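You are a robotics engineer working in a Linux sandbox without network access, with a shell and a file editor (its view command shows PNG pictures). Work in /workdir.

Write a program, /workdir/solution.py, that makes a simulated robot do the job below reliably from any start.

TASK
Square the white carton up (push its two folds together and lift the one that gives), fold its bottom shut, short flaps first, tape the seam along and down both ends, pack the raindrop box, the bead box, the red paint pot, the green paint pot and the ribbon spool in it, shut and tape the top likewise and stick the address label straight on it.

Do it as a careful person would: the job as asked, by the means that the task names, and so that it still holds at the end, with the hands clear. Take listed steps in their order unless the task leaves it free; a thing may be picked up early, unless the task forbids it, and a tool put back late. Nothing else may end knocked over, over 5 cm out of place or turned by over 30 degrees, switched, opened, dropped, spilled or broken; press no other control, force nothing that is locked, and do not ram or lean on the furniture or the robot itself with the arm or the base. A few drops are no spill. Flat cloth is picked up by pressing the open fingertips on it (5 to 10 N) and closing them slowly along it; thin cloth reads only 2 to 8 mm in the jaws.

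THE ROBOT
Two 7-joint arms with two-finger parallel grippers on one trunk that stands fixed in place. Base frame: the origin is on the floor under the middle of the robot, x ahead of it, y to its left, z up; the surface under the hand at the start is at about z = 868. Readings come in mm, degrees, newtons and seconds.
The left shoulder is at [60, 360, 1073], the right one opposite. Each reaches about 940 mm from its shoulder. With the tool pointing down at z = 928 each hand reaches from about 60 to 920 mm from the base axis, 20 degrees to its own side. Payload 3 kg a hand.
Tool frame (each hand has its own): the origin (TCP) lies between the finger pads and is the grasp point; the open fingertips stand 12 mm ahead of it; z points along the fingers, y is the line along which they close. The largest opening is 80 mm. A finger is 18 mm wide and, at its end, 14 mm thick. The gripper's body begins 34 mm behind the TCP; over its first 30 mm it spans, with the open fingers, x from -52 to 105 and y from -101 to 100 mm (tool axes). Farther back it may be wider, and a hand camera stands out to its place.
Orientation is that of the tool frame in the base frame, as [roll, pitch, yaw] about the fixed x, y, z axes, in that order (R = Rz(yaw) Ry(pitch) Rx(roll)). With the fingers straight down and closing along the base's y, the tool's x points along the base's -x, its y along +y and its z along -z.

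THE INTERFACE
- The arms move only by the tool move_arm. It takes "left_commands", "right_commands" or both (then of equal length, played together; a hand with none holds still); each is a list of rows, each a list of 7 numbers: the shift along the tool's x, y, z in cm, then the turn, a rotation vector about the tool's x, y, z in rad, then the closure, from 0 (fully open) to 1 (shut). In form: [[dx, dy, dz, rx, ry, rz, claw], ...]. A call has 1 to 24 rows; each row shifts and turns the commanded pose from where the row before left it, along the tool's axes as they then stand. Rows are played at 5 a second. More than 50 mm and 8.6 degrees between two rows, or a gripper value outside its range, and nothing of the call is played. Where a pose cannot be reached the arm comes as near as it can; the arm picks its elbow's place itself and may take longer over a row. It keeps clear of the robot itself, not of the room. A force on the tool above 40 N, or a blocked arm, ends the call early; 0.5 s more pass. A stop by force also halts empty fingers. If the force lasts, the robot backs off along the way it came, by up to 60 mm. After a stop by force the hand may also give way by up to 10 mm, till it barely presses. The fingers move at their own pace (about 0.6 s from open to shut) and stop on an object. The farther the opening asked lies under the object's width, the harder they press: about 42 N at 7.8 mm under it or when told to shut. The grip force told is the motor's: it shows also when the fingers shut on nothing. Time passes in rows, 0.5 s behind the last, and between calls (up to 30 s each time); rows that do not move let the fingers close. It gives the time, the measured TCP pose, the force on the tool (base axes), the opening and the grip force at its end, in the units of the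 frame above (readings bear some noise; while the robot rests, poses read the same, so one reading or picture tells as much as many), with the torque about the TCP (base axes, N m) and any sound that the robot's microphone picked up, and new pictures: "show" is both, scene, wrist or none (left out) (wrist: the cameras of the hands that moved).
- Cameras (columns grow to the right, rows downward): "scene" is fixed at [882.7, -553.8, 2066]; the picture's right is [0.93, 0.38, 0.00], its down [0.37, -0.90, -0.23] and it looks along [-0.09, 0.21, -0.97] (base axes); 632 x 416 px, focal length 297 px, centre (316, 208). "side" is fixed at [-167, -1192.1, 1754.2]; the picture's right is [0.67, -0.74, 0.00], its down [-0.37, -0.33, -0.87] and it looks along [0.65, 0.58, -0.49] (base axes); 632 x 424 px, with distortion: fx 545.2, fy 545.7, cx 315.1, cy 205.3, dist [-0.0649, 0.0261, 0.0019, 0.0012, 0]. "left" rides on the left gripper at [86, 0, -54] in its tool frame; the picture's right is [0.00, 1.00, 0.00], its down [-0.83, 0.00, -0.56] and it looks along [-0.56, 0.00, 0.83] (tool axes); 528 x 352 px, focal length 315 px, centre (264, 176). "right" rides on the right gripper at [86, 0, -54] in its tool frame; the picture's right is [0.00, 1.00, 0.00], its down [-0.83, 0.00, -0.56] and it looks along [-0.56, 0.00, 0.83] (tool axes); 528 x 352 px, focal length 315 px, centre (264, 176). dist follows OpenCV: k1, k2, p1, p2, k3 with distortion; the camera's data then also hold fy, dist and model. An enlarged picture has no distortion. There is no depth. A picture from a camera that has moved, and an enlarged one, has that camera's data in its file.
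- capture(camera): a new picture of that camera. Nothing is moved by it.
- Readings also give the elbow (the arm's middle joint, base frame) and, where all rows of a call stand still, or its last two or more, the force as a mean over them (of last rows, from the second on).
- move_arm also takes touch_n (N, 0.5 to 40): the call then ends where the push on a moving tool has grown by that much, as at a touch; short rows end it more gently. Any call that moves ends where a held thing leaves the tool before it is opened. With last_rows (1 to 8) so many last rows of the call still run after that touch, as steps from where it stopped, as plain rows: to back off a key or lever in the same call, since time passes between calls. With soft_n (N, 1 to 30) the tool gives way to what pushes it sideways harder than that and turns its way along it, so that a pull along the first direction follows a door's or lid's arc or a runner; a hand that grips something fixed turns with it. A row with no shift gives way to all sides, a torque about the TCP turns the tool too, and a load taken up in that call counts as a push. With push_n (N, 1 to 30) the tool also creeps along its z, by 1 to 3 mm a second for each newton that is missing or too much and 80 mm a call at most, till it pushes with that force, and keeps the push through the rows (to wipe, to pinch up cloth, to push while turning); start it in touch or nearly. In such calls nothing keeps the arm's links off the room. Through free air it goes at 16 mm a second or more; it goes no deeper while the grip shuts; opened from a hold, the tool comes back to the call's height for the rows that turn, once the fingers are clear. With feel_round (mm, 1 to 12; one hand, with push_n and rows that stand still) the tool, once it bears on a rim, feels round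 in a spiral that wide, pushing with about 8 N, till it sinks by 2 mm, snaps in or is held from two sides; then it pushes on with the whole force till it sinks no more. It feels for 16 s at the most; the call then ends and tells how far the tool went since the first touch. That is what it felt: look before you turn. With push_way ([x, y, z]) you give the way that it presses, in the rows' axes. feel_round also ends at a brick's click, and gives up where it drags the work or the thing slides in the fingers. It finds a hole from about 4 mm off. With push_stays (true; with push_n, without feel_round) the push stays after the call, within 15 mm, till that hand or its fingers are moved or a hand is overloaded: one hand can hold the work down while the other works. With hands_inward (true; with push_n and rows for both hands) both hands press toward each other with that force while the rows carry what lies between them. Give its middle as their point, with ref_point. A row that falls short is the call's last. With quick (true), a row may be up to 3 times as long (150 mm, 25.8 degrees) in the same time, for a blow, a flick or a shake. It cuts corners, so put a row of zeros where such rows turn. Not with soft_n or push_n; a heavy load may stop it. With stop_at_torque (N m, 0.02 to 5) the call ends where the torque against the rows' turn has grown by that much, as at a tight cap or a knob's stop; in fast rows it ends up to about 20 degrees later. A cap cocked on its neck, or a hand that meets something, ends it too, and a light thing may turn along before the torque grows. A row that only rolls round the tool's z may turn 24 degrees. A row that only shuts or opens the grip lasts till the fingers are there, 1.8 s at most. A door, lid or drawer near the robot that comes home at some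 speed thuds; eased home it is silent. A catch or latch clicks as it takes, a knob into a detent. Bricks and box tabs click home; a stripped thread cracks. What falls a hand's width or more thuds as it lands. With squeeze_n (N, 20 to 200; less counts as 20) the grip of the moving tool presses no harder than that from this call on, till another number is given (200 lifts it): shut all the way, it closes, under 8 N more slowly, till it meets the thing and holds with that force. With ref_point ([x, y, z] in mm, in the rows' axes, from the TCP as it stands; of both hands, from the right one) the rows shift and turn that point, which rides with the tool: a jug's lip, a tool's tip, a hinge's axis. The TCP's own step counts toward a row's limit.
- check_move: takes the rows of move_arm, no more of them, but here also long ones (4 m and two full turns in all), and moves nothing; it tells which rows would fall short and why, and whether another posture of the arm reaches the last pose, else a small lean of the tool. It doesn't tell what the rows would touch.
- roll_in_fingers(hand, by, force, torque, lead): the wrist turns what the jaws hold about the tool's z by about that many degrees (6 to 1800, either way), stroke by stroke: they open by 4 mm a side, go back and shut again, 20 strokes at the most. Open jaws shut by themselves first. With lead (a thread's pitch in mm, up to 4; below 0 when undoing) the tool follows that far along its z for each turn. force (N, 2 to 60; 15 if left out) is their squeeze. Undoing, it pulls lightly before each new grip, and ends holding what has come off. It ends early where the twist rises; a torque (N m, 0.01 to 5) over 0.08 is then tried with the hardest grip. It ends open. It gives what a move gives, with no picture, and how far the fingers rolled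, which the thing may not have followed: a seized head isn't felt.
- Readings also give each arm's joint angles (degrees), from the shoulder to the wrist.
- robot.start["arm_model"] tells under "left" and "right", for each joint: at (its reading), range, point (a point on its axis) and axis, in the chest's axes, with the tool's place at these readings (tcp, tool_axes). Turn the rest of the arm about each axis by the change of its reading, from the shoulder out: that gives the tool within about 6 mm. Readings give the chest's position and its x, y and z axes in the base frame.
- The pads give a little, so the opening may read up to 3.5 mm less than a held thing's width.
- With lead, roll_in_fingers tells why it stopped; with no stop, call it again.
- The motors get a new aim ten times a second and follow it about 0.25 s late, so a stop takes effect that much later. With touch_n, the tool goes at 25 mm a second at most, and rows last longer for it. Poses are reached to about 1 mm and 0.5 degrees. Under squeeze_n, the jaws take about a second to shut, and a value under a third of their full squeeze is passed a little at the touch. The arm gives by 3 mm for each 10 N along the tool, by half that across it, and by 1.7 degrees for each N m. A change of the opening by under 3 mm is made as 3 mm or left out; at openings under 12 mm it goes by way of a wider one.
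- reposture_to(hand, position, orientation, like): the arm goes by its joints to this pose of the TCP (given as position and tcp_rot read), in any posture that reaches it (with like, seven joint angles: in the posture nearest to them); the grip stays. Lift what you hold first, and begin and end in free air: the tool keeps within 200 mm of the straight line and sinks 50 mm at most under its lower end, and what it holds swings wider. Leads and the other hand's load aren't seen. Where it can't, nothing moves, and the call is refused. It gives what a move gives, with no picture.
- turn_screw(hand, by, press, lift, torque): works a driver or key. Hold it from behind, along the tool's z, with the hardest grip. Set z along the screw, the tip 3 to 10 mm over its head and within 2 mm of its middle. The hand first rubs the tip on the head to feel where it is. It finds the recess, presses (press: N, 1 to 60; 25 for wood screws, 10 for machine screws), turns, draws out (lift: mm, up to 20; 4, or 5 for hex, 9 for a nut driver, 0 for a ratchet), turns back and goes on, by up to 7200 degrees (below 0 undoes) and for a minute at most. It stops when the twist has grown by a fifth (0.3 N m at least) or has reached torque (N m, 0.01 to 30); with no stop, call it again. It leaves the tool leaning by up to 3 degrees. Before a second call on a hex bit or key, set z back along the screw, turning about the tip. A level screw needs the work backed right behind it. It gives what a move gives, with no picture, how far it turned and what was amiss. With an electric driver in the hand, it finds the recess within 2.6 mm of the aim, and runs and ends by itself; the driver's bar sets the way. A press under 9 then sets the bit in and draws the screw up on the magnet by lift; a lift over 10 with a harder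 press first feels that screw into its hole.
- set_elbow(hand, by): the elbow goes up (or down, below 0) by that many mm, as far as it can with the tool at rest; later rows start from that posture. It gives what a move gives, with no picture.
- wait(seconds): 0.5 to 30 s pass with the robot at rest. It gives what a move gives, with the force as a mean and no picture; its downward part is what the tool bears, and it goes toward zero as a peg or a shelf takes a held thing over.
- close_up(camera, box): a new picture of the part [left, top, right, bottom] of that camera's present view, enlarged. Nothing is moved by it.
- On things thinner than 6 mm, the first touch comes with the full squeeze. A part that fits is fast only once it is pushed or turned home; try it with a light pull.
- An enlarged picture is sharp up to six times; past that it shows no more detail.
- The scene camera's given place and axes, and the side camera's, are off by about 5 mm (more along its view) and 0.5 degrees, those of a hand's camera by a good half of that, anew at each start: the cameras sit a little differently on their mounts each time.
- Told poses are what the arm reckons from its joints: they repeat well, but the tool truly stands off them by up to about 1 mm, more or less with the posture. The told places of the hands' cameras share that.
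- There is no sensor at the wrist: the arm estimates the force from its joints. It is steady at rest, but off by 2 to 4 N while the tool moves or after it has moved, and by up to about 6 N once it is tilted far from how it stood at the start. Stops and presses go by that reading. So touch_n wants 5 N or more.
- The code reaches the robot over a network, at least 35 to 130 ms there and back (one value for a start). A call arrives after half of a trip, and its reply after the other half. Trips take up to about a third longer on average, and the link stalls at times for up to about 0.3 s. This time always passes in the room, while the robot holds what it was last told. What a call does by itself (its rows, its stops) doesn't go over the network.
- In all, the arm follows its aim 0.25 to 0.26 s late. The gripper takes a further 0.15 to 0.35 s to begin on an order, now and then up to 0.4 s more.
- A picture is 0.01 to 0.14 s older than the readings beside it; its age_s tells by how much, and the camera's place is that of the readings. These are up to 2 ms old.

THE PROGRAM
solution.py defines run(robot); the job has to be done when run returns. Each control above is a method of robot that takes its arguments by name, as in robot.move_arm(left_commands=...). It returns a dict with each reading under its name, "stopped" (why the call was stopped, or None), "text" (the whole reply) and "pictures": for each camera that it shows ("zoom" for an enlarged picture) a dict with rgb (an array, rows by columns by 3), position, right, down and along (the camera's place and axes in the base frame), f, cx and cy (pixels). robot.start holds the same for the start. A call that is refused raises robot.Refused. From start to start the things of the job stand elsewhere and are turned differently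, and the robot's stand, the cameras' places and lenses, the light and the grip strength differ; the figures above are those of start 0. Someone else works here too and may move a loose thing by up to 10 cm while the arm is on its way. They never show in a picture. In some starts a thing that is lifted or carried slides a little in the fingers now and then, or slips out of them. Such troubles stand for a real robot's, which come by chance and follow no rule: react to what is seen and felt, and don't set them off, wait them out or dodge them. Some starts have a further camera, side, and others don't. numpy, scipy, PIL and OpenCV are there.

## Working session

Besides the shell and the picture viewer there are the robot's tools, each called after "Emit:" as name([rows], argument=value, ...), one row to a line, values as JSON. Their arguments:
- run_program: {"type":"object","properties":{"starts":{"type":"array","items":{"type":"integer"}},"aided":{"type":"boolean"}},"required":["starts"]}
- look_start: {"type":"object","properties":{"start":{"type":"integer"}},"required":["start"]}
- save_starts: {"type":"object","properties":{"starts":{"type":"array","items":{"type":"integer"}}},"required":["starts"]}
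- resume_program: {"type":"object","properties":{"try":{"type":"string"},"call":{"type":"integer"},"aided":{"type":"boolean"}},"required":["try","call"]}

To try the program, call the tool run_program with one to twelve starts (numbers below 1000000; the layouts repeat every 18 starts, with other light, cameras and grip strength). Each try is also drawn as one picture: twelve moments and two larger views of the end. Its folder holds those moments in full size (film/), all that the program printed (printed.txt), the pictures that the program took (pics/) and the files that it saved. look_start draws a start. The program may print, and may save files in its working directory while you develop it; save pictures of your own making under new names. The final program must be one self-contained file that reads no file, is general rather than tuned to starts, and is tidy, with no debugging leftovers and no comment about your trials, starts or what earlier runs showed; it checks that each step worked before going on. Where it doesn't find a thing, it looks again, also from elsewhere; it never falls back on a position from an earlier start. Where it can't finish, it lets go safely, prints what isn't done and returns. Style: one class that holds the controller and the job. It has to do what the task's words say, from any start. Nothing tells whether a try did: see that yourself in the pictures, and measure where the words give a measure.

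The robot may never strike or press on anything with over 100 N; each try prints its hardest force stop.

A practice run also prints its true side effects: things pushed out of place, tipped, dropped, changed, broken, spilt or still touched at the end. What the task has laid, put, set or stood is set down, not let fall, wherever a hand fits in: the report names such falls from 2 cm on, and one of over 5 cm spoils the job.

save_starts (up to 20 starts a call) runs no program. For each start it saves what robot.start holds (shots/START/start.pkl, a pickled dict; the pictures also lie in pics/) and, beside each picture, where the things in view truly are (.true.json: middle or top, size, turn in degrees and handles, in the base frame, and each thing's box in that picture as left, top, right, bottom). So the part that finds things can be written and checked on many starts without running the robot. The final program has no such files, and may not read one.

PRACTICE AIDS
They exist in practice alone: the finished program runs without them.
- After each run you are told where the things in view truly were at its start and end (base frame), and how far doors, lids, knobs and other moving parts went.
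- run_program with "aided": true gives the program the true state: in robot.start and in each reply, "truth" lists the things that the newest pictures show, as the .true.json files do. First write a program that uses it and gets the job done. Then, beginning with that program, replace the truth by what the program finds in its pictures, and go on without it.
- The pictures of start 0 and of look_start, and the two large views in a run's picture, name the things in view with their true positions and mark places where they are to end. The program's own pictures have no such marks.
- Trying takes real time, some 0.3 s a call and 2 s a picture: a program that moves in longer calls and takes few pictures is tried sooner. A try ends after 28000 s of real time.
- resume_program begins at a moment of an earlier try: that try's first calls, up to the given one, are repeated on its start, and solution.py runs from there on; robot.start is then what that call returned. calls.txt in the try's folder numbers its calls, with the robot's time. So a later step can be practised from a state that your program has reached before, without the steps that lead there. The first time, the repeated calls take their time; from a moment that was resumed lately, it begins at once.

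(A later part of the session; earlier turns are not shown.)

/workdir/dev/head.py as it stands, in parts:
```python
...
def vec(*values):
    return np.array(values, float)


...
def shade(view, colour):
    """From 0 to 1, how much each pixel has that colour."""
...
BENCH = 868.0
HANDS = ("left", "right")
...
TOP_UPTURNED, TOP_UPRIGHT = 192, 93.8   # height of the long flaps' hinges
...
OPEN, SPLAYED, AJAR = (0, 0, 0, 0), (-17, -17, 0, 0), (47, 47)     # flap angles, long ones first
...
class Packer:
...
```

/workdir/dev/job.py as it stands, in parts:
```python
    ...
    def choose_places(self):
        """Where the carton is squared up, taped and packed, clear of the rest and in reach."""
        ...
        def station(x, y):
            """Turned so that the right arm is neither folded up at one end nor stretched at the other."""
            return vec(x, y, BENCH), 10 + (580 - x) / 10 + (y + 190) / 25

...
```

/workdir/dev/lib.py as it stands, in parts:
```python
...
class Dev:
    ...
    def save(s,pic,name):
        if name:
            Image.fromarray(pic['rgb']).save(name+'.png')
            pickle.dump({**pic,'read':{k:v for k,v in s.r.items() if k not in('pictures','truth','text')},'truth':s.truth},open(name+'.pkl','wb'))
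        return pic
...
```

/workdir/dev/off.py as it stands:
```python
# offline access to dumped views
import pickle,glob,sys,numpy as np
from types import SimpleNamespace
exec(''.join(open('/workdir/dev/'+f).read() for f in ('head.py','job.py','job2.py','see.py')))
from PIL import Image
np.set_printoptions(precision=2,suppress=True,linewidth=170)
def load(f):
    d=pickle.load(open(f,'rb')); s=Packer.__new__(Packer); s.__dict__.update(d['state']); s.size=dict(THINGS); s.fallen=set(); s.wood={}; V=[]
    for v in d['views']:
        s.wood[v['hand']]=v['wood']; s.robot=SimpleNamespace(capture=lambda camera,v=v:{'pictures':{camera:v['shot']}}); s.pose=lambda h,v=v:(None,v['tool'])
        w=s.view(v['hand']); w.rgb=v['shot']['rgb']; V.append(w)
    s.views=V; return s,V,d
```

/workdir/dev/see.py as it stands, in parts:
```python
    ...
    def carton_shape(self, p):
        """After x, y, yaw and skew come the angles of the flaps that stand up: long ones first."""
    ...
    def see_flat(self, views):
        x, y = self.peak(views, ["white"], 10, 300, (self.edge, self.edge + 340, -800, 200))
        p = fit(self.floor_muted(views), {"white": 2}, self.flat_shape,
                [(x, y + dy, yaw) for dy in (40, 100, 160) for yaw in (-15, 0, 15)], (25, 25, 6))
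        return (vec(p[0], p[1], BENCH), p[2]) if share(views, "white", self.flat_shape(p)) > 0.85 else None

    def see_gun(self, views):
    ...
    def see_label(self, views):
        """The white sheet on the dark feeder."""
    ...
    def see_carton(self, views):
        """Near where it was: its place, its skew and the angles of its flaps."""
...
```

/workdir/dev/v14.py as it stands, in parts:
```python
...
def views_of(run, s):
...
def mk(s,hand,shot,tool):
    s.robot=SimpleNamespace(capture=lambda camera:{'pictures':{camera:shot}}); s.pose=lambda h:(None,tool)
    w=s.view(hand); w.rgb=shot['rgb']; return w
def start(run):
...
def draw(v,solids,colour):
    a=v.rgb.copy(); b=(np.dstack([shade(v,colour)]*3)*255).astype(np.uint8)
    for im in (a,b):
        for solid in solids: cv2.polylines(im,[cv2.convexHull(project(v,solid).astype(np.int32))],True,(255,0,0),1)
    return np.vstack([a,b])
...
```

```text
start 8017: the program ran to its end; ended at 1311 s after 849 calls; force stops 0; side effects: none; picture: runs/117_start8017/film.png
truly, at the start (base frame, mm): white carton middle [660.0, -130.0, 870.0], turned -90.0 degrees; raindrop box middle [650.0, 55.0, 884.0], turned -87.0 degrees; white carton inside top [620.0, -130.0, 971.0], turned -90.0 degrees; bead box middle [719.0, 172.0, 885.0], turned 91.0 degrees; red paint pot middle [608.0, 285.0, 890.0], turned 53.0 degrees; green paint pot middle [545.0, 125.0, 890.0], turned -90.0 degrees; ribbon spool middle [645.0, 167.0, 881.0], turned -178.0 degrees; address label middle [808.0, 100.0, 943.0], turned -90.0 degrees; white carton back bottom flap middle [564.0, -330.0, 881.0], turned to 0.0 degrees (shut 90.0, open 0.0); white carton right bottom flap middle [567.0, -345.0, 873.0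], turned to -0.0 degrees (shut 90.0, open 0.0); white carton back wall middle [660.0, -330.0, 881.0], turned to 178.0 degrees (shut 90.0, open 0.0); white carton right wall middle [660.0, -345.0, 873.0], turned to 2.0 degrees (shut 90.0, open 0.0); white carton front bottom flap middle [564.0, -130.0, 870.0], turned to 0.0 degrees (shut 90.0, open 0.0); white carton left bottom flap middle [568.0, -115.0, 877.0], turned to 0.0 degrees (shut 90.0, open 0.0); white carton left wall middle [660.0, -115.0, 877.0], turned to 2.0 degrees (shut 90.0, open 0.0); white carton back top flap middle [756.0, -330.0, 881.0], turned to 0.0 degrees (shut 90.0, open 0.0)
truly, at the end (base frame, mm): white carton middle [600.0, -25.0, 915.0], turned 10.0 degrees; raindrop box middle [633.0, -179.0, 891.0], turned -169.0 degrees; white carton inside top [619.0, -125.0, 876.0], turned 10.0 degrees; bead box middle [610.0, -51.0, 893.0], turned -80.0 degrees; red paint pot middle [647.0, -107.0, 898.0], turned 108.0 degrees; green paint pot middle [595.0, -116.0, 898.0], turned 56.0 degrees; ribbon spool middle [630.0, -163.0, 920.0], turned 103.0 degrees; address label middle [605.0, -75.0, 963.0], turned -79.0 degrees
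truly, parts that move: white carton back bottom flap turns from 90 (shut) to 0 (open) degrees: 0 at the start, -24.2 to 90.2 on the way, 90 at the end; white carton right bottom flap turns from 90 (shut) to 0 (open) degrees: -0 at the start, -0 to 107.2 on the way, 89.8 at the end; white carton back wall turns from 90 (shut) to 0 (open) degrees: 178 at the start, 74.7 to 178 on the way, 91.8 at the end; white carton right wall turns from 90 (shut) to 0 (open) degrees: 2 at the start, 2 to 105.3 on the way, 88.2 at the end; white carton front bottom flap turns from 90 (shut) to 0 (open) degrees: 0 at the start, -23.1 to 90.2 on the way, 90 at the end; white carton left bottom flap turns from 90 (shut) to 0 (open) degrees: 0 at the start, 0 to 107.1 on the way, 89.8 at the end; white carton left wall turns from 90 (shut) to 0 (open) degrees: 2 at the start, 2 to 105.3 on the way, 88.2 at the end; white carton back top flap turns from 90 (shut) to 0 (open) degrees: 0 at the start, -17.6 to 90.2 on the way, 89.7 at the end
The carton is packed, taped and labelled.

start 8018: the program ran to its end; ended at 1507 s after 930 calls; force stops 1, the hardest at 40 N; side effects: none; picture: runs/117_start8018/film.png
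truly, at the start (base frame, mm): white carton middle [560.0, -280.0, 870.0], turned -90.0 degrees; raindrop box middle [450.0, 10.0, 884.0], turned -150.0 degrees; white carton inside top [520.0, -280.0, 971.0], turned -90.0 degrees; bead box middle [606.0, -15.0, 885.0], turned -148.0 degrees; red paint pot middle [426.0, 121.0, 890.0], turned 10.0 degrees; green paint pot middle [607.0, 82.0, 890.0], turned 20.0 degrees; ribbon spool middle [508.0, 117.0, 881.0], turned 32.0 degrees; address label middle [708.0, -50.0, 943.0], turned -90.0 degrees; white carton left bottom flap middle [468.0, -265.0, 877.0], turned to 0.0 degrees (shut 90.0, open 0.0); white carton front bottom flap middle [464.0, -280.0, 870.0], turned to 0.0 degrees (shut 90.0, open 0.0); white carton back bottom flap middle [464.0, -480.0, 881.0], turned to 0.0 degrees (shut 90.0, open 0.0); white carton left wall middle [560.0, -265.0, 877.0], turned to 2.0 degrees (shut 90.0, open 0.0); white carton right bottom flap middle [468.0, -495.0, 873.0], turned to -0.0 degrees (shut 90.0, open 0.0); white carton back wall middle [560.0, -480.0, 881.0], turned to 178.0 degrees (shut 90.0, open 0.0); white carton left top flap middle [652.0, -265.0, 877.0], turned to 0.0 degrees (shut 90.0, open 0.0); white carton front top flap middle [656.0, -280.0, 870.0], turned to 0.0 degrees (shut 90.0, open 0.0)
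truly, at the end (base frame, mm): white carton middle [503.0, -171.0, 915.0], turned 14.0 degrees; raindrop box middle [541.0, -323.0, 891.0], turned 13.0 degrees; white carton inside top [527.0, -269.0, 876.0], turned 14.0 degrees; red paint pot middle [551.0, -253.0, 898.0], turned 98.0 degrees; ribbon spool middle [538.0, -309.0, 920.0], turned -38.0 degrees; address label middle [514.0, -222.0, 963.0], turned -76.0 degrees; white carton left top flap middle [464.0, -284.0, 957.0], turned to 89.8 degrees (shut 90.0, open 0.0); white carton back top flap middle [541.0, -319.0, 961.0], turned to 89.7 degrees (shut 90.0, open 0.0); white carton left wall middle [415.0, -297.0, 915.0], turned to 89.2 degrees (shut 90.0, open 0.0); white carton back wall middle [553.0, -368.0, 915.0], turned to 90.8 degrees (shut 90.0, open 0.0); open cardboard box middle [667.0, 478.0, 988.0], turned -87.0 degrees; white carton front top flap middle [515.0, -220.0, 961.0], turned to 90.0 degrees (shut 90.0, open 0.0); white carton right top flap middle [593.0, -254.0, 957.0], turned to 89.8 degrees (shut 90.0, open 0.0); white carton left bottom flap middle [464.0, -284.0, 873.0], turned to 89.8 degrees (shut 90.0, open 0.0); white carton back bottom flap middle [541.0, -319.0, 870.0], turned to 90.0 degrees (shut 90.0, open 0.0)
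truly, parts that move: white carton left bottom flap turns from 90 (shut) to 0 (open) degrees: 0 at the start, 0 to 106.2 on the way, 89.8 at the end; white carton front bottom flap turns from 90 (shut) to 0 (open) degrees: 0 at the start, -23.6 to 90.2 on the way, 90 at the end; white carton back bottom flap turns from 90 (shut) to 0 (open) degrees: 0 at the start, -24.5 to 90.2 on the way, 90 at the end; white carton left wall turns from 90 (shut) to 0 (open) degrees: 2 at the start, 2 to 105 on the way, 89.2 at the end; white carton right bottom flap turns from 90 (shut) to 0 (open) degrees: -0 at the start, -0.5 to 105.7 on the way, 89.8 at the end; white carton back wall turns from 90 (shut) to 0 (open) degrees: 178 at the start, 75 to 178 on the way, 90.8 at the end; white carton left top flap turns from 90 (shut) to 0 (open) degrees: 0 at the start, 0 to 103.2 on the way, 89.8 at the end; white carton front top flap turns from 90 (shut) to 0 (open) degrees: 0 at the start, -17.3 to 90.2 on the way, 90 at the end
The carton is packed, taped and labelled.

start 8019: the program ran to its end; ended at 1401 s after 900 calls; force stops 0; side effects: none; picture: runs/117_start8019/film.png
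truly, at the start (base frame, mm): white carton middle [725.0, -197.0, 870.0], turned -104.0 degrees; raindrop box middle [730.0, 9.0, 884.0], turned 17.0 degrees; white carton inside top [687.0, -187.0, 971.0], turned -104.0 degrees; bead box middle [701.0, 164.0, 885.0], turned -5.0 degrees; red paint pot middle [647.0, 241.0, 890.0], turned 9.0 degrees; green paint pot middle [520.0, 59.0, 890.0], turned 46.0 degrees; ribbon spool middle [606.0, 117.0, 881.0], turned -147.0 degrees; address label middle [871.0, -29.0, 943.0], turned -88.0 degrees; white carton back bottom flap middle [582.0, -366.0, 881.0], turned to 0.0 degrees (shut 90.0, open 0.0); white carton right bottom flap middle [582.0, -382.0, 873.0], turned to -0.0 degrees (shut 90.0, open 0.0); white carton back wall middle [676.0, -390.0, 881.0], turned to 178.0 degrees (shut 90.0, open 0.0); white carton left bottom flap middle [640.0, -159.0, 877.0], turned to 0.0 degrees (shut 90.0, open 0.0); white carton front bottom flap middle [632.0, -173.0, 870.0], turned to 0.0 degrees (shut 90.0, open 0.0); white carton right wall middle [672.0, -405.0, 873.0], turned to 2.0 degrees (shut 90.0, open 0.0); white carton left wall middle [729.0, -182.0, 877.0], turned to 2.0 degrees (shut 90.0, open 0.0); white carton back top flap middle [769.0, -414.0, 881.0], turned to 0.0 degrees (shut 90.0, open 0.0)
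truly, at the end (base frame, mm): white carton middle [568.0, -106.0, 915.0], turned 10.0 degrees; raindrop box middle [596.0, -261.0, 891.0], turned 10.0 degrees; white carton inside top [584.0, -206.0, 876.0], turned 10.0 degrees; bead box middle [573.0, -131.0, 893.0], turned 100.0 degrees; red paint pot middle [610.0, -188.0, 898.0], turned 94.0 degrees; green paint pot middle [559.0, -197.0, 898.0], turned -89.0 degrees; ribbon spool middle [593.0, -242.0, 920.0], turned 132.0 degrees; address label middle [571.0, -161.0, 963.0], turned -80.0 degrees; white carton left top flap middle [522.0, -215.0, 957.0], turned to 89.8 degrees (shut 90.0, open 0.0); white carton back top flap middle [599.0, -256.0, 961.0], turned to 89.7 degrees (shut 90.0, open 0.0); white carton left wall middle [472.0, -225.0, 915.0], turned to 88.2 degrees (shut 90.0, open 0.0); white carton back wall middle [607.0, -306.0, 915.0], turned to 91.8 degrees (shut 90.0, open 0.0)
truly, parts that move: white carton back bottom flap turns from 90 (shut) to 0 (open) degrees: 0 at the start, -23.3 to 90.2 on the way, 90 at the end; white carton right bottom flap turns from 90 (shut) to 0 (open) degrees: -0 at the start, -0.3 to 107.5 on the way, 89.8 at the end; white carton back wall turns from 90 (shut) to 0 (open) degrees: 178 at the start, 75.6 to 178 on the way, 91.8 at the end; white carton left bottom flap turns from 90 (shut) to 0 (open) degrees: 0 at the start, 0 to 107.4 on the way, 89.8 at the end; white carton front bottom flap turns from 90 (shut) to 0 (open) degrees: 0 at the start, -22.9 to 90.2 on the way, 90 at the end; white carton right wall turns from 90 (shut) to 0 (open) degrees: 2 at the start, 2 to 104.4 on the way, 88.2 at the end; white carton left wall turns from 90 (shut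) to 0 (open) degrees: 2 at the start, 2 to 104.4 on the way, 88.2 at the end; white carton back top flap turns from 90 (shut) to 0 (open) degrees: 0 at the start, -17.2 to 90.2 on the way, 89.7 at the end
The carton is packed, taped and labelled.

start 8020: the program ran to its end; ended at 525 s after 276 calls; force stops 0; side effects: none; picture: runs/117_start8020/film.png
truly, at the start (base frame, mm): white carton middle [648.0, -262.0, 870.0], turned -92.0 degrees; raindrop box middle [709.0, -88.0, 884.0], turned 175.0 degrees; white carton inside top [608.0, -260.0, 971.0], turned -92.0 degrees; bead box middle [573.0, 106.0, 885.0], turned -63.0 degrees; red paint pot middle [564.0, -9.0, 890.0], turned -129.0 degrees; green paint pot middle [482.0, 126.0, 890.0], turned 12.0 degrees; ribbon spool middle [481.0, -62.0, 881.0], turned 162.0 degrees; address label middle [753.0, 78.0, 943.0], turned -62.0 degrees; white carton left bottom flap middle [556.0, -243.0, 877.0], turned to 0.0 degrees (shut 90.0, open 0.0); label feeder middle [773.0, 88.0, 905.0], turned -62.0 degrees; white carton front bottom flap middle [552.0, -258.0, 870.0], turned to 0.0 degrees (shut 90.0, open 0.0); white carton left wall middle [649.0, -247.0, 877.0], turned to 2.0 degrees (shut 90.0, open 0.0); white carton back bottom flap middle [544.0, -458.0, 881.0], turned to 0.0 degrees (shut 90.0, open 0.0); white carton right bottom flap middle [547.0, -473.0, 873.0], turned to -0.0 degrees (shut 90.0, open 0.0); white carton back wall middle [640.0, -461.0, 881.0], turned to 178.0 degrees (shut 90.0, open 0.0); white carton left top flap middle [741.0, -250.0, 877.0], turned to 0.0 degrees (shut 90.0, open 0.0)
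truly, at the end (base frame, mm): white carton middle [560.0, -85.0, 1014.0], turned -170.0 degrees; raindrop box middle [634.0, 45.0, 884.0], turned 90.0 degrees; white carton inside top [579.0, -185.0, 1054.0], turned -170.0 degrees; bead box middle [573.0, 106.0, 885.0], turned -63.0 degrees; red paint pot middle [469.0, 214.0, 890.0], turned -40.0 degrees; green paint pot middle [482.0, 126.0, 890.0], turned 12.0 degrees; ribbon spool middle [575.0, 208.0, 881.0], turned -108.0 degrees; address label middle [753.0, 78.0, 943.0], turned -62.0 degrees; white carton back bottom flap middle [578.0, -301.0, 1109.0], turned to -15.4 degrees (shut 90.0, open 0.0); white carton right bottom flap middle [452.0, -207.0, 1107.0], turned to -1.4 degrees (shut 90.0, open 0.0); white carton back wall middle [576.0, -288.0, 1014.0], turned to 96.1 degrees (shut 90.0, open 0.0); white carton right wall middle [453.0, -207.0, 1014.0], turned to 83.9 degrees (shut 90.0, open 0.0); white carton back top flap middle [576.0, -287.0, 918.0], turned to 1.4 degrees (shut 90.0, open 0.0); white carton right top flap middle [453.0, -207.0, 922.0], turned to -0.0 degrees (shut 90.0, open 0.0); open cardboard box middle [717.0, 528.0, 988.0], turned -87.0 degrees
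truly, parts that move: white carton left bottom flap turns from 90 (shut) to 0 (open) degrees: 0 at the start, -0.3 to 0 on the way, -0.3 at the end; white carton front bottom flap turns from 90 (shut) to 0 (open) degrees: 0 at the start, -21.4 to 0.1 on the way, -15.3 at the end; white carton left wall turns from 90 (shut) to 0 (open) degrees: 2 at the start, 2 to 99.9 on the way, 83.9 at the end; white carton back bottom flap turns from 90 (shut) to 0 (open) degrees: 0 at the start, -23.8 to 0 on the way, -15.4 at the end; white carton right bottom flap turns from 90 (shut) to 0 (open) degrees: -0 at the start, -1.5 to -0 on the way, -1.4 at the end; white carton back wall turns from 90 (shut) to 0 (open) degrees: 178 at the start, 80.1 to 178 on the way, 96.1 at the end; white carton left top flap turns from 90 (shut) to 0 (open) degrees: 0 at the start, 0 to 0 on the way, 0 at the end; third bench drawer slides from 0 (shut) to 360 (open) mm: 0 at the start, 0 to 0 on the way, 0 at the end
Setback: a place is out of reach
Setback: a place is out of reach
Setback: a place is out of reach
Setback: a place is out of reach
Setback: a place is out of reach
Setback: could not set the carton square in its place
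Not done: fold its bottom shut; tape its bottom; turn it over; pack the raindrop box; pack the bead box; pack the red paint pot; pack the green paint pot; pack the ribbon spool; fold its top shut; tape its top; stick the label on

start 8021: the program ran to its end; ended at 1390 s after 881 calls; force stops 0; side effects: none; picture: runs/117_start8021/film.png
truly, at the start (base frame, mm): white carton middle [660.0, -130.0, 870.0], turned -90.0 degrees; raindrop box middle [707.0, 53.0, 884.0], turned -52.0 degrees; white carton inside top [620.0, -130.0, 971.0], turned -90.0 degrees; bead box middle [682.0, 155.0, 885.0], turned -31.0 degrees; red paint pot middle [522.0, 42.0, 890.0], turned -38.0 degrees; green paint pot middle [527.0, 277.0, 890.0], turned 173.0 degrees; ribbon spool middle [711.0, 240.0, 881.0], turned -138.0 degrees; address label middle [808.0, 100.0, 943.0], turned -90.0 degrees; white carton left bottom flap middle [568.0, -115.0, 877.0], turned to 0.0 degrees (shut 90.0, open 0.0); white carton front bottom flap middle [564.0, -130.0, 870.0], turned to 0.0 degrees (shut 90.0, open 0.0); white carton left wall middle [660.0, -115.0, 877.0], turned to 2.0 degrees (shut 90.0, open 0.0); white carton back bottom flap middle [564.0, -330.0, 881.0], turned to 0.0 degrees (shut 90.0, open 0.0); white carton right bottom flap middle [567.0, -345.0, 873.0], turned to -0.0 degrees (shut 90.0, open 0.0); white carton back wall middle [660.0, -330.0, 881.0], turned to 178.0 degrees (shut 90.0, open 0.0); white carton right wall middle [660.0, -345.0, 873.0], turned to 2.0 degrees (shut 90.0, open 0.0); white carton left top flap middle [752.0, -115.0, 877.0], turned to 0.0 degrees (shut 90.0, open 0.0)
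truly, at the end (base frame, mm): white carton middle [597.0, -30.0, 915.0], turned 9.0 degrees; raindrop box middle [626.0, -183.0, 891.0], turned -171.0 degrees; white carton inside top [613.0, -130.0, 876.0], turned 9.0 degrees; bead box middle [606.0, -56.0, 893.0], turned -81.0 degrees; red paint pot middle [641.0, -112.0, 898.0], turned 16.0 degrees; green paint pot middle [590.0, -121.0, 898.0], turned -44.0 degrees; ribbon spool middle [623.0, -167.0, 920.0], turned 151.0 degrees; address label middle [599.0, -80.0, 963.0], turned -81.0 degrees
truly, parts that move: white carton left bottom flap turns from 90 (shut) to 0 (open) degrees: 0 at the start, 0 to 107.6 on the way, 89.8 at the end; white carton front bottom flap turns from 90 (shut) to 0 (open) degrees: 0 at the start, -21.7 to 90.2 on the way, 90 at the end; white carton left wall turns from 90 (shut) to 0 (open) degrees: 2 at the start, 2 to 103.8 on the way, 88.9 at the end; white carton back bottom flap turns from 90 (shut) to 0 (open) degrees: 0 at the start, -22.8 to 90.3 on the way, 90 at the end; white carton right bottom flap turns from 90 (shut) to 0 (open) degrees: -0 at the start, -0.3 to 106.8 on the way, 89.8 at the end; white carton back wall turns from 90 (shut) to 0 (open) degrees: 178 at the start, 76.2 to 178 on the way, 91.1 at the end; white carton right wall turns from 90 (shut) to 0 (open) degrees: 2 at the start, 2 to 103.8 on the way, 88.9 at the end; white carton left top flap turns from 90 (shut) to 0 (open) degrees: 0 at the start, -0.1 to 103.2 on the way, 89.8 at the end
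The carton is packed, taped and labelled.

start 8022: the program ran to its end; ended at 1556 s after 975 calls; force stops 0; side effects: none; picture: runs/117_start8022/film.png
truly, at the start (base frame, mm): white carton middle [722.0, -260.0, 870.0], turned -100.0 degrees; raindrop box middle [717.0, 5.0, 884.0], turned 70.0 degrees; white carton inside top [683.0, -253.0, 971.0], turned -100.0 degrees; bead box middle [696.0, 186.0, 885.0], turned -41.0 degrees; red paint pot middle [579.0, -47.0, 890.0], turned -54.0 degrees; green paint pot middle [734.0, -83.0, 890.0], turned 150.0 degrees; ribbon spool middle [729.0, 99.0, 881.0], turned 3.0 degrees; address label middle [870.0, 48.0, 943.0], turned -79.0 degrees; white carton left bottom flap middle [633.0, -229.0, 877.0], turned to 0.0 degrees (shut 90.0, open 0.0); white carton front bottom flap middle [627.0, -243.0, 870.0], turned to 0.0 degrees (shut 90.0, open 0.0); white carton back bottom flap middle [593.0, -440.0, 881.0], turned to 0.0 degrees (shut 90.0, open 0.0); white carton left wall middle [725.0, -245.0, 877.0], turned to 2.0 degrees (shut 90.0, open 0.0); white carton right bottom flap middle [595.0, -456.0, 873.0], turned to -0.0 degrees (shut 90.0, open 0.0); white carton back wall middle [688.0, -457.0, 881.0], turned to 178.0 degrees (shut 90.0, open 0.0); white carton right wall middle [686.0, -472.0, 873.0], turned to 2.0 degrees (shut 90.0, open 0.0); label feeder middle [892.0, 52.0, 905.0], turned -79.0 degrees
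truly, at the end (base frame, mm): white carton middle [613.0, -67.0, 915.0], turned 8.0 degrees; raindrop box middle [633.0, -224.0, 891.0], turned -173.0 degrees; white carton inside top [627.0, -168.0, 876.0], turned 8.0 degrees; bead box middle [616.0, -96.0, 893.0], turned -82.0 degrees; red paint pot middle [648.0, -154.0, 898.0], turned 19.0 degrees; green paint pot middle [599.0, -161.0, 898.0], turned -108.0 degrees; address label middle [615.0, -120.0, 963.0], turned -82.0 degrees; white carton left top flap middle [561.0, -177.0, 957.0], turned to 89.8 degrees (shut 90.0, open 0.0)
truly, parts that move: white carton left bottom flap turns from 90 (shut) to 0 (open) degrees: 0 at the start, -0.8 to 107.3 on the way, 89.8 at the end; white carton front bottom flap turns from 90 (shut) to 0 (open) degrees: 0 at the start, -21.5 to 90.2 on the way, 90 at the end; white carton back bottom flap turns from 90 (shut) to 0 (open) degrees: 0 at the start, -22.9 to 90.2 on the way, 90 at the end; white carton left wall turns from 90 (shut) to 0 (open) degrees: 2 at the start, 2 to 99.2 on the way, 89.8 at the end; white carton right bottom flap turns from 90 (shut) to 0 (open) degrees: -0 at the start, -1.5 to 106 on the way, 89.8 at the end; white carton back wall turns from 90 (shut) to 0 (open) degrees: 178 at the start, 80.8 to 178 on the way, 90.2 at the end; white carton right wall turns from 90 (shut) to 0 (open) degrees: 2 at the start, 2 to 99.2 on the way, 89.8 at the end; third bench drawer slides from 0 (shut) to 360 (open) mm: 0 at the start, 0 to 0 on the way, 0 at the end
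The carton is packed, taped and labelled.

start 8024: the program ran to its end; ended at 1364 s after 877 calls; force stops 0; side effects: none; picture: runs/117_start8024/film.png
truly, at the start (base frame, mm): white carton middle [587.0, -229.0, 870.0], turned -91.0 degrees; raindrop box middle [644.0, -29.0, 884.0], turned -102.0 degrees; white carton inside top [547.0, -228.0, 971.0], turned -91.0 degrees; bead box middle [668.0, 90.0, 885.0], turned -113.0 degrees; red paint pot middle [536.0, -44.0, 890.0], turned -139.0 degrees; green paint pot middle [614.0, 173.0, 890.0], turned 144.0 degrees; ribbon spool middle [482.0, 42.0, 881.0], turned 22.0 degrees; address label middle [786.0, -31.0, 943.0], turned -118.0 degrees; white carton back wall middle [583.0, -429.0, 881.0], turned to 178.0 degrees (shut 90.0, open 0.0); white carton back bottom flap middle [486.0, -427.0, 881.0], turned to 0.0 degrees (shut 90.0, open 0.0); white carton right bottom flap middle [490.0, -442.0, 873.0], turned to -0.0 degrees (shut 90.0, open 0.0); white carton left wall middle [587.0, -214.0, 877.0], turned to 2.0 degrees (shut 90.0, open 0.0); white carton left bottom flap middle [495.0, -212.0, 877.0], turned to 0.0 degrees (shut 90.0, open 0.0); white carton front bottom flap middle [490.0, -227.0, 870.0], turned to 0.0 degrees (shut 90.0, open 0.0); white carton back top flap middle [679.0, -431.0, 881.0], turned to 0.0 degrees (shut 90.0, open 0.0); white carton right top flap middle [675.0, -446.0, 873.0], turned to -0.0 degrees (shut 90.0, open 0.0)
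truly, at the end (base frame, mm): white carton middle [548.0, -101.0, 915.0], turned 12.0 degrees; raindrop box middle [578.0, -258.0, 891.0], turned -168.0 degrees; white carton inside top [569.0, -201.0, 876.0], turned 12.0 degrees; bead box middle [553.0, -130.0, 893.0], turned 102.0 degrees; red paint pot middle [591.0, -185.0, 898.0], turned -21.0 degrees; green paint pot middle [540.0, -195.0, 898.0], turned -69.0 degrees; ribbon spool middle [577.0, -242.0, 920.0], turned -17.0 degrees; address label middle [555.0, -155.0, 963.0], turned -78.0 degrees; white carton left top flap middle [505.0, -214.0, 957.0], turned to 89.8 degrees (shut 90.0, open 0.0); white carton back top flap middle [581.0, -250.0, 961.0], turned to 89.8 degrees (shut 90.0, open 0.0); white carton left wall middle [455.0, -224.0, 915.0], turned to 89.4 degrees (shut 90.0, open 0.0); white carton back wall middle [591.0, -300.0, 915.0], turned to 90.6 degrees (shut 90.0, open 0.0); open cardboard box middle [717.0, 528.0, 988.0], turned -87.0 degrees
truly, parts that move: white carton back wall turns from 90 (shut) to 0 (open) degrees: 178 at the start, 76 to 178 on the way, 90.6 at the end; white carton back bottom flap turns from 90 (shut) to 0 (open) degrees: 0 at the start, -23.3 to 90.2 on the way, 90 at the end; white carton right bottom flap turns from 90 (shut) to 0 (open) degrees: -0 at the start, -0.6 to 105.8 on the way, 89.8 at the end; white carton left wall turns from 90 (shut) to 0 (open) degrees: 2 at the start, 2 to 104 on the way, 89.4 at the end; white carton left bottom flap turns from 90 (shut) to 0 (open) degrees: 0 at the start, 0 to 108.7 on the way, 89.8 at the end; white carton front bottom flap turns from 90 (shut) to 0 (open) degrees: 0 at the start, -21.7 to 90.2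 on the way, 90 at the end; white carton back top flap turns from 90 (shut) to 0 (open) degrees: 0 at the start, -17.1 to 90.2 on the way, 89.8 at the end; white carton right top flap turns from 90 (shut) to 0 (open) degrees: -0 at the start, -0 to 103.2 on the way, 89.8 at the end
The carton is packed, taped and labelled.

start 8025: the program ran to its end; ended at 1340 s after 847 calls; force stops 0; side effects: none; picture: runs/117_start8025/film.png
truly, at the start (base frame, mm): white carton middle [659.0, -176.0, 870.0], turned -90.0 degrees; raindrop box middle [560.0, 39.0, 884.0], turned -80.0 degrees; white carton inside top [619.0, -176.0, 971.0], turned -90.0 degrees; bead box middle [550.0, 170.0, 885.0], turned -34.0 degrees; red paint pot middle [541.0, 258.0, 890.0], turned 60.0 degrees; green paint pot middle [674.0, 215.0, 890.0], turned 97.0 degrees; ribbon spool middle [746.0, 258.0, 881.0], turned 1.0 degrees; address label middle [772.0, 88.0, 943.0], turned -104.0 degrees; white carton left bottom flap middle [566.0, -161.0, 877.0], turned to 0.0 degrees (shut 90.0, open 0.0); white carton front bottom flap middle [563.0, -176.0, 870.0], turned to 0.0 degrees (shut 90.0, open 0.0); white carton back bottom flap middle [563.0, -376.0, 881.0], turned to 0.0 degrees (shut 90.0, open 0.0); white carton left wall middle [659.0, -161.0, 877.0], turned to 2.0 degrees (shut 90.0, open 0.0); white carton back wall middle [660.0, -376.0, 881.0], turned to 178.0 degrees (shut 90.0, open 0.0); white carton left top flap middle [751.0, -160.0, 877.0], turned to 0.0 degrees (shut 90.0, open 0.0); white carton front top flap middle [755.0, -175.0, 870.0], turned to 0.0 degrees (shut 90.0, open 0.0); white carton back top flap middle [756.0, -375.0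, 881.0], turned to 0.0 degrees (shut 90.0, open 0.0)
truly, at the end (base frame, mm): white carton middle [606.0, -26.0, 915.0], turned 10.0 degrees; raindrop box middle [631.0, -178.0, 891.0], turned -171.0 degrees; white carton inside top [623.0, -126.0, 876.0], turned 10.0 degrees; bead box middle [612.0, -53.0, 893.0], turned 99.0 degrees; red paint pot middle [647.0, -110.0, 898.0], turned 113.0 degrees; green paint pot middle [596.0, -118.0, 898.0], turned -118.0 degrees; ribbon spool middle [629.0, -163.0, 920.0], turned -41.0 degrees; address label middle [608.0, -79.0, 963.0], turned -80.0 degrees
truly, parts that move: white carton left bottom flap turns from 90 (shut) to 0 (open) degrees: 0 at the start, 0 to 107 on the way, 89.8 at the end; white carton front bottom flap turns from 90 (shut) to 0 (open) degrees: 0 at the start, -21 to 90.2 on the way, 90 at the end; white carton back bottom flap turns from 90 (shut) to 0 (open) degrees: 0 at the start, -24.5 to 90.2 on the way, 90 at the end; white carton left wall turns from 90 (shut) to 0 (open) degrees: 2 at the start, 2 to 95.6 on the way, 89.7 at the end; white carton back wall turns from 90 (shut) to 0 (open) degrees: 178 at the start, 84.4 to 178 on the way, 90.3 at the end; white carton left top flap turns from 90 (shut) to 0 (open) degrees: 0 at the start, 0 to 103.1 on the way, 89.8 at the end; white carton front top flap turns from 90 (shut) to 0 (open) degrees: 0 at the start, -17.2 to 90.2 on the way, 90 at the end; white carton back top flap turns from 90 (shut) to 0 (open) degrees: 0 at the start, -17.3 to 90.2 on the way, 89.7 at the end
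The carton is packed, taped and labelled.

start 8026: the program ran to its end; ended at 1539 s after 938 calls; force stops 0; side effects: none; picture: runs/117_start8026/film.png
truly, at the start (base frame, mm): white carton middle [659.0, -290.0, 870.0], turned -108.0 degrees; raindrop box middle [674.0, 168.0, 884.0], turned -52.0 degrees; white carton inside top [622.0, -278.0, 971.0], turned -108.0 degrees; bead box middle [566.0, 32.0, 885.0], turned 126.0 degrees; red paint pot middle [486.0, -194.0, 890.0], turned -109.0 degrees; green paint pot middle [567.0, -48.0, 890.0], turned -76.0 degrees; ribbon spool middle [653.0, -52.0, 881.0], turned -156.0 degrees; address label middle [805.0, -76.0, 943.0], turned -84.0 degrees; label feeder middle [828.0, -74.0, 905.0], turned -84.0 degrees; white carton back bottom flap middle [506.0, -451.0, 881.0], turned to 0.0 degrees (shut 90.0, open 0.0); white carton right bottom flap middle [505.0, -466.0, 873.0], turned to -0.0 degrees (shut 90.0, open 0.0); white carton left bottom flap middle [576.0, -247.0, 877.0], turned to 0.0 degrees (shut 90.0, open 0.0); white carton front bottom flap middle [568.0, -260.0, 870.0], turned to 0.0 degrees (shut 90.0, open 0.0); white carton back wall middle [598.0, -480.0, 881.0], turned to 178.0 degrees (shut 90.0, open 0.0); white carton right wall middle [593.0, -495.0, 873.0], turned to 2.0 degrees (shut 90.0, open 0.0); white carton left wall middle [664.0, -276.0, 877.0], turned to 2.0 degrees (shut 90.0, open 0.0)
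truly, at the end (base frame, mm): white carton middle [513.0, -161.0, 915.0], turned 11.0 degrees; raindrop box middle [548.0, -316.0, 891.0], turned -169.0 degrees; white carton inside top [532.0, -261.0, 876.0], turned 11.0 degrees; bead box middle [523.0, -188.0, 893.0], turned -79.0 degrees; red paint pot middle [561.0, -245.0, 898.0], turned -23.0 degrees; green paint pot middle [510.0, -254.0, 898.0], turned 41.0 degrees; ribbon spool middle [545.0, -300.0, 920.0], turned 125.0 degrees; address label middle [524.0, -211.0, 963.0], turned -79.0 degrees; white carton left top flap middle [470.0, -272.0, 957.0], turned to 89.8 degrees (shut 90.0, open 0.0); white carton back top flap middle [548.0, -310.0, 961.0], turned to 89.7 degrees (shut 90.0, open 0.0); white carton left wall middle [421.0, -283.0, 915.0], turned to 88.1 degrees (shut 90.0, open 0.0); white carton back wall middle [558.0, -360.0, 915.0], turned to 91.9 degrees (shut 90.0, open 0.0); white carton front top flap middle [523.0, -211.0, 961.0], turned to 90.0 degrees (shut 90.0, open 0.0); white carton right top flap middle [601.0, -250.0, 957.0], turned to 89.8 degrees (shut 90.0, open 0.0); white carton left bottom flap middle [470.0, -272.0, 873.0], turned to 89.8 degrees (shut 90.0, open 0.0); open cardboard box middle [717.0, 478.0, 988.0], turned -87.0 degrees
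truly, parts that move: white carton back bottom flap turns from 90 (shut) to 0 (open) degrees: 0 at the start, -23.8 to 90.2 on the way, 90 at the end; white carton right bottom flap turns from 90 (shut) to 0 (open) degrees: -0 at the start, -0.7 to 105.6 on the way, 89.8 at the end; white carton left bottom flap turns from 90 (shut) to 0 (open) degrees: 0 at the start, 0 to 107.9 on the way, 89.8 at the end; white carton front bottom flap turns from 90 (shut) to 0 (open) degrees: 0 at the start, -23.9 to 90.2 on the way, 90 at the end; white carton back wall turns from 90 (shut) to 0 (open) degrees: 178 at the start, 76.1 to 178 on the way, 91.9 at the end; white carton right wall turns from 90 (shut) to 0 (open) degrees: 2 at the start, 2 to 103.9 on the way, 88.1 at the end; white carton left wall turns from 90 (shut) to 0 (open) degrees: 2 at the start, 2 to 103.9 on the way, 88.1 at the end; third bench drawer slides from 0 (shut) to 360 (open) mm: 0 at the start, 0 to 0 on the way, 0 at the end
The carton is packed, taped and labelled.
```

```bash
cd /workdir/dev; ls ../runs/117_start8020/pics/*.png | sed 's/.*\///; s/.png//' | sort -n | tr '\n' ' '; sed -n 175,276p ../runs/117_start8020/calls.txt | tr '\n' ';' | sed 's/ s move_arm//g'; echo; ls ../runs/117_start8018/pics/*.png | sed 's/.*\///; s/.png//' | sort -n | tr '\n' ' '; grep -v "s move_arm$\|capture$\|reposture_to$" ../runs/117_start8018/calls.txt
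```

```text
000_left 000_right 000_scene 000_side 005_left 006_right 008_left 009_right 011_left 012_right 016_left 018_left 021_left 026_right 050_left 052_left 058_right 083_left 086_left 091_right 115_left 119_left 120_right 149_left 150_right 155_left 156_right 216_left 217_right 244_left 245_right 255_left 256_right 259_left 260_right 263_left 265_right 268_left 269_right 279_left 280_right 288_left 289_right 297_left 298_right 301_left 302_right 305_left 306_right 309_left 310_right 175 293.2;176 294.2;177 296.0;178 297.8;179 302.9;180 304.4 s reposture_to;181 308.7;182 308.8 s capture;183 308.9 s capture;184 311.7;185 316.3;186 317.9;187 321.2;188 323.3;189 324.1;190 324.9;191 325.6;192 326.4;193 328.6;194 334.4;195 335.8;196 341.3;197 343.8;198 345.2;199 347.8;200 350.6;201 351.7;202 353.3;203 354.3;204 359.7;205 361.2 s reposture_to;206 364.9;207 364.9 s capture;208 365.1 s capture;209 367.9;210 373.7;211 376.0;212 377.4;213 379.4;214 385.0;215 386.8;216 390.4;217 390.5 s capture;218 390.6 s capture;219 394.2;220 398.7;221 398.8 s capture;222 398.9 s capture;223 401.7;224 405.2;225 405.4 s capture;226 405.5 s capture;227 408.7;228 413.4;229 413.4 s capture;230 413.6 s capture;231 417.1;232 423.6;233 425.6;234 426.9;235 428.9;236 435.3;237 436.4;238 440.0;239 440.1 s capture;240 440.2 s capture;241 443.1;242 448.6;243 449.9;244 452.0;245 457.0;246 460.6;247 460.9 s capture;248 461.0 s capture;249 463.9;250 470.1;251 471.4;252 473.6;253 478.6;254 482.2;255 482.3 s capture;256 482.4 s capture;257 486.0;258 490.1;259 490.2 s capture;260 490.3 s capture;261 492.6;262 496.5;263 496.6 s capture;264 496.7 s capture;265 499.5;266 503.3;267 503.4 s capture;268 503.5 s capture;269 506.1;270 511.8;271 513.2;272 515.3;273 520.3;274 522.3;275 524.3;276 525.3;
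000_left 000_right 000_scene 000_side 005_left 006_right 008_left 009_right 011_left 012_right 016_left 018_left 021_left 023_left 027_left 049_left 052_left 055_left 082_left 104_left 108_left 109_right 136_left 137_right 142_left 143_right 206_left 207_right 237_left 238_right 309_left 310_right 313_right 332_right 335_right 341_right 344_right 346_right 348_right 364_right 430_left 431_right 435_right 440_right 480_left 482_left 484_left 486_left 488_left 491_left 492_right 519_left 520_right 524_left 546_left 550_left 571_left 590_left 593_left 614_left 618_left 629_left 633_left 652_left 657_left 675_left 678_left 698_left 703_left 704_right 731_left 732_right 805_left 806_right 809_right 829_right 832_right 837_right 840_right 842_right 844_right 855_right 922_left 923_right 928_right 933_right 937_left 943_left 992_left 993_right 262 420.6 s wait
737 1195.7 s wait
```

View /workdir/runs/117_start8020/film.png

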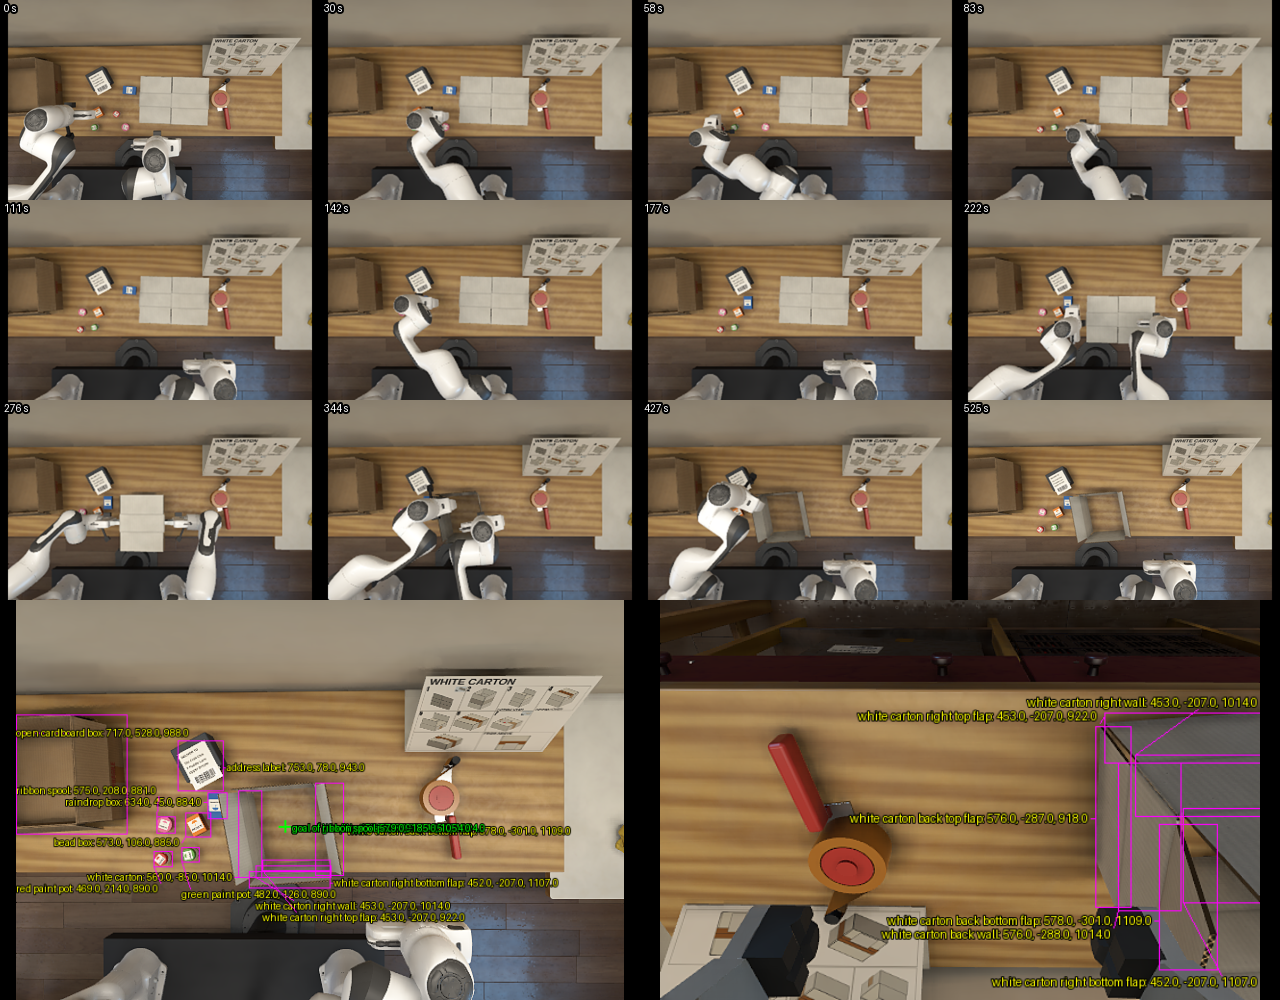

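```bash
cd /workdir/dev; cat > v19.py <<'EOF'
from v14 import *
s,P,names,V=start('117_start8020')
s.flat, s.gun, s.label = s.see_flat(V), s.see_gun(V), s.see_label(V); s.choose_places(); print(s.edge,s.station)
s.top=TOP_UPTURNED; s.carton=vec(s.edge+120,s.station[0][1],BENCH),90; s.flaps=OPEN; ims=[]
for a,b in zip(names,names[1:]):
    if int(a[:3])>200 and a.endswith('left') and b.endswith('right'):
        W=[mk(s,*P[a]),mk(s,*P[b])]; f=s.see_carton(W); print(a,f and (f[0][0][:2],round(f[0][1],1),round(f[1],1)))
        if f: s.carton=f[0]; ims.append(np.hstack([draw(w,s.carton_shape((*f[0][0][:2],f[0][1],f[1],*f[2])),'white')[:352] for w in W]))
        if s.flaps==OPEN: s.carton=s.station; s.flaps=SPLAYED; ims=[]
Image.fromarray(np.vstack([np.hstack(ims[0:2]),np.hstack(ims[2:4])])).resize((1584,528)).save('/workdir/pics/s.png')
EOF
python3 v19.py
```

```text
424.0 (array([ 578., -185.,  868.]), 10.399999999999999)
216_left (array([ 549.24, -186.45]), np.float64(90.0), np.float64(-1.0))
244_left (array([ 602.8, -212.3]), np.float64(-50.3), np.float64(89.9))
255_left (array([ 624.74, -167.38]), np.float64(-41.7), np.float64(-90.0))
259_left None
263_left (array([ 717.71, -162.54]), np.float64(-41.7), np.float64(-90.0))
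268_left (array([ 713.56, -169.89]), np.float64(-51.7), np.float64(-90.0))
279_left (array([ 829.37, -235.06]), np.float64(-44.3), np.float64(-90.0))
288_left (array([ 730.63, -202.69]), np.float64(-49.9), np.float64(89.9))
297_left (array([585.67, -70.5 ]), np.float64(-55.3), np.float64(-90.0))
301_left (array([ 560.28, -202.81]), np.float64(-86.3), np.float64(2.4))
305_left None
309_left (array([ 638.78, -187.06]), np.float64(-41.3), np.float64(-90.0))
```

View /workdir/pics/s.png

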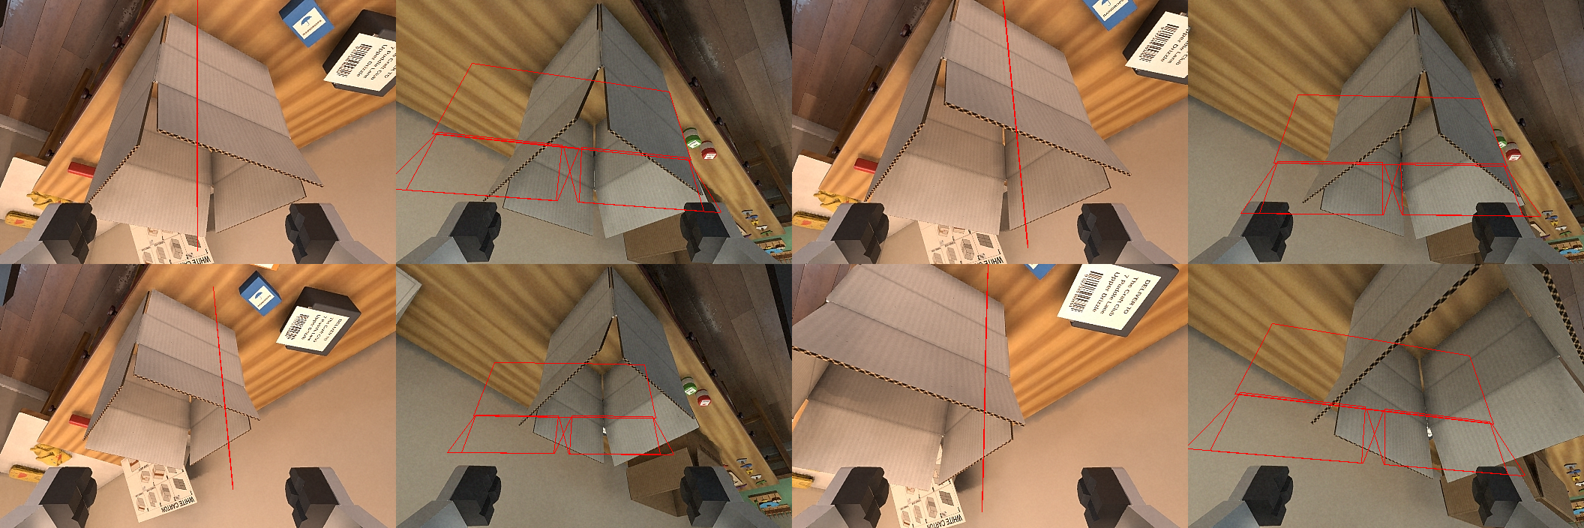

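```bash
cd /workdir/dev; cat > v20.py <<'EOF'
from v14 import *
s=Packer.__new__(Packer); s.wood={h:vec(190,146,94) for h in HANDS}; s.mount={h:np.zeros(3) for h in HANDS}
P=views_of(sys.argv[1],s); names=sorted((n for n in P if not n.startswith('000')),key=lambda n:int(n.split('_')[0])); ims=[]
for n in names:
    v=mk(s,*P[n])
    if v.hand!='left': continue
    rgb=cv2.GaussianBlur(v.rgb.astype(np.float32),(0,0),.8)+4; hsv=cv2.cvtColor(rgb/255,cv2.COLOR_RGB2HSV); wood=(abs(hsv[...,0]-37)<12)&(abs(hsv[...,1]-.48)<.17)
    w=s.wood['left']; print(n,round(wood.mean(),2),w.astype(int),np.log(w/w[1])[[0,2]])
    if n[:3] in('005','119','216','244'): ims.append(np.vstack([v.rgb,np.dstack([wood*255,shade(v,'white')*255,0*wood]).astype(np.uint8)]))
Image.fromarray(np.hstack(ims)).resize((1584,528)).save('/workdir/pics/s.png')
a=P['244_left'][1]['rgb'].astype(float)+4
for nm,(x,y) in dict(wood=(400,40),wood2=(440,160),carton=(300,100),flap=(300,170),wall=(480,220)).items():
    c=a[y-4:y+4,x-4:x+4].reshape(-1,3).mean(0); print(nm,c,cv2.cvtColor((c/255).astype(np.float32)[None,None],cv2.COLOR_RGB2HSV)[0,0],np.log(c/c[1])[[0,2]])
EOF
python3 v20.py 117_start8020
```

```text
005_left 0.45 [238 162  95] [ 0.38 -0.53]
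008_left 0.63 [212 155  91] [ 0.31 -0.54]
011_left 0.6 [240 165  99] [ 0.38 -0.51]
016_left 0.45 [236 161  93] [ 0.38 -0.55]
018_left 0.54 [234 160  95] [ 0.38 -0.52]
021_left 0.49 [209 143  85] [ 0.38 -0.52]
050_left 0.46 [223 151  86] [ 0.39 -0.56]
052_left 0.39 [231 158  93] [ 0.38 -0.53]
083_left 0.62 [232 158  94] [ 0.38 -0.52]
086_left 0.51 [223 158  95] [ 0.34 -0.51]
115_left 0.53 [216 148  89] [ 0.38 -0.51]
119_left 0.46 [230 159  94] [ 0.37 -0.52]
149_left 0.33 [230 156  87] [ 0.38 -0.58]
155_left 0.49 [227 155  89] [ 0.38 -0.55]
216_left 0.41 [207 153 109] [ 0.3  -0.34]
244_left 0.45 [205 156 119] [ 0.27 -0.27]
255_left 0.48 [201 154 120] [ 0.27 -0.25]
259_left 0.48 [223 171 132] [ 0.26 -0.25]
263_left 0.53 [212 162 127] [ 0.27 -0.24]
268_left 0.52 [210 163 127] [ 0.26 -0.24]
279_left 0.51 [205 158 124] [ 0.26 -0.25]
288_left 0.54 [201 156 122] [ 0.25 -0.24]
297_left 0.51 [199 155 121] [ 0.25 -0.24]
301_left 0.45 [213 159 100] [ 0.29 -0.46]
305_left 0.43 [204 155 115] [ 0.28 -0.29]
309_left 0.49 [210 160 124] [ 0.27 -0.25]
wood [253.03 242.22 209.75] [45.01  0.17  0.99] [ 0.04 -0.14]
wood2 [188.67 122.09  62.73] [28.28  0.67  0.74] [ 0.44 -0.67]
carton [182.06 150.38 129.31] [23.96  0.29  0.71] [ 0.19 -0.15]
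flap [167.67 138.92 121.16] [22.92  0.28  0.66] [ 0.19 -0.14]
wall [182.67 139.45 104.97] [26.63  0.43  0.72] [ 0.27 -0.28]
```

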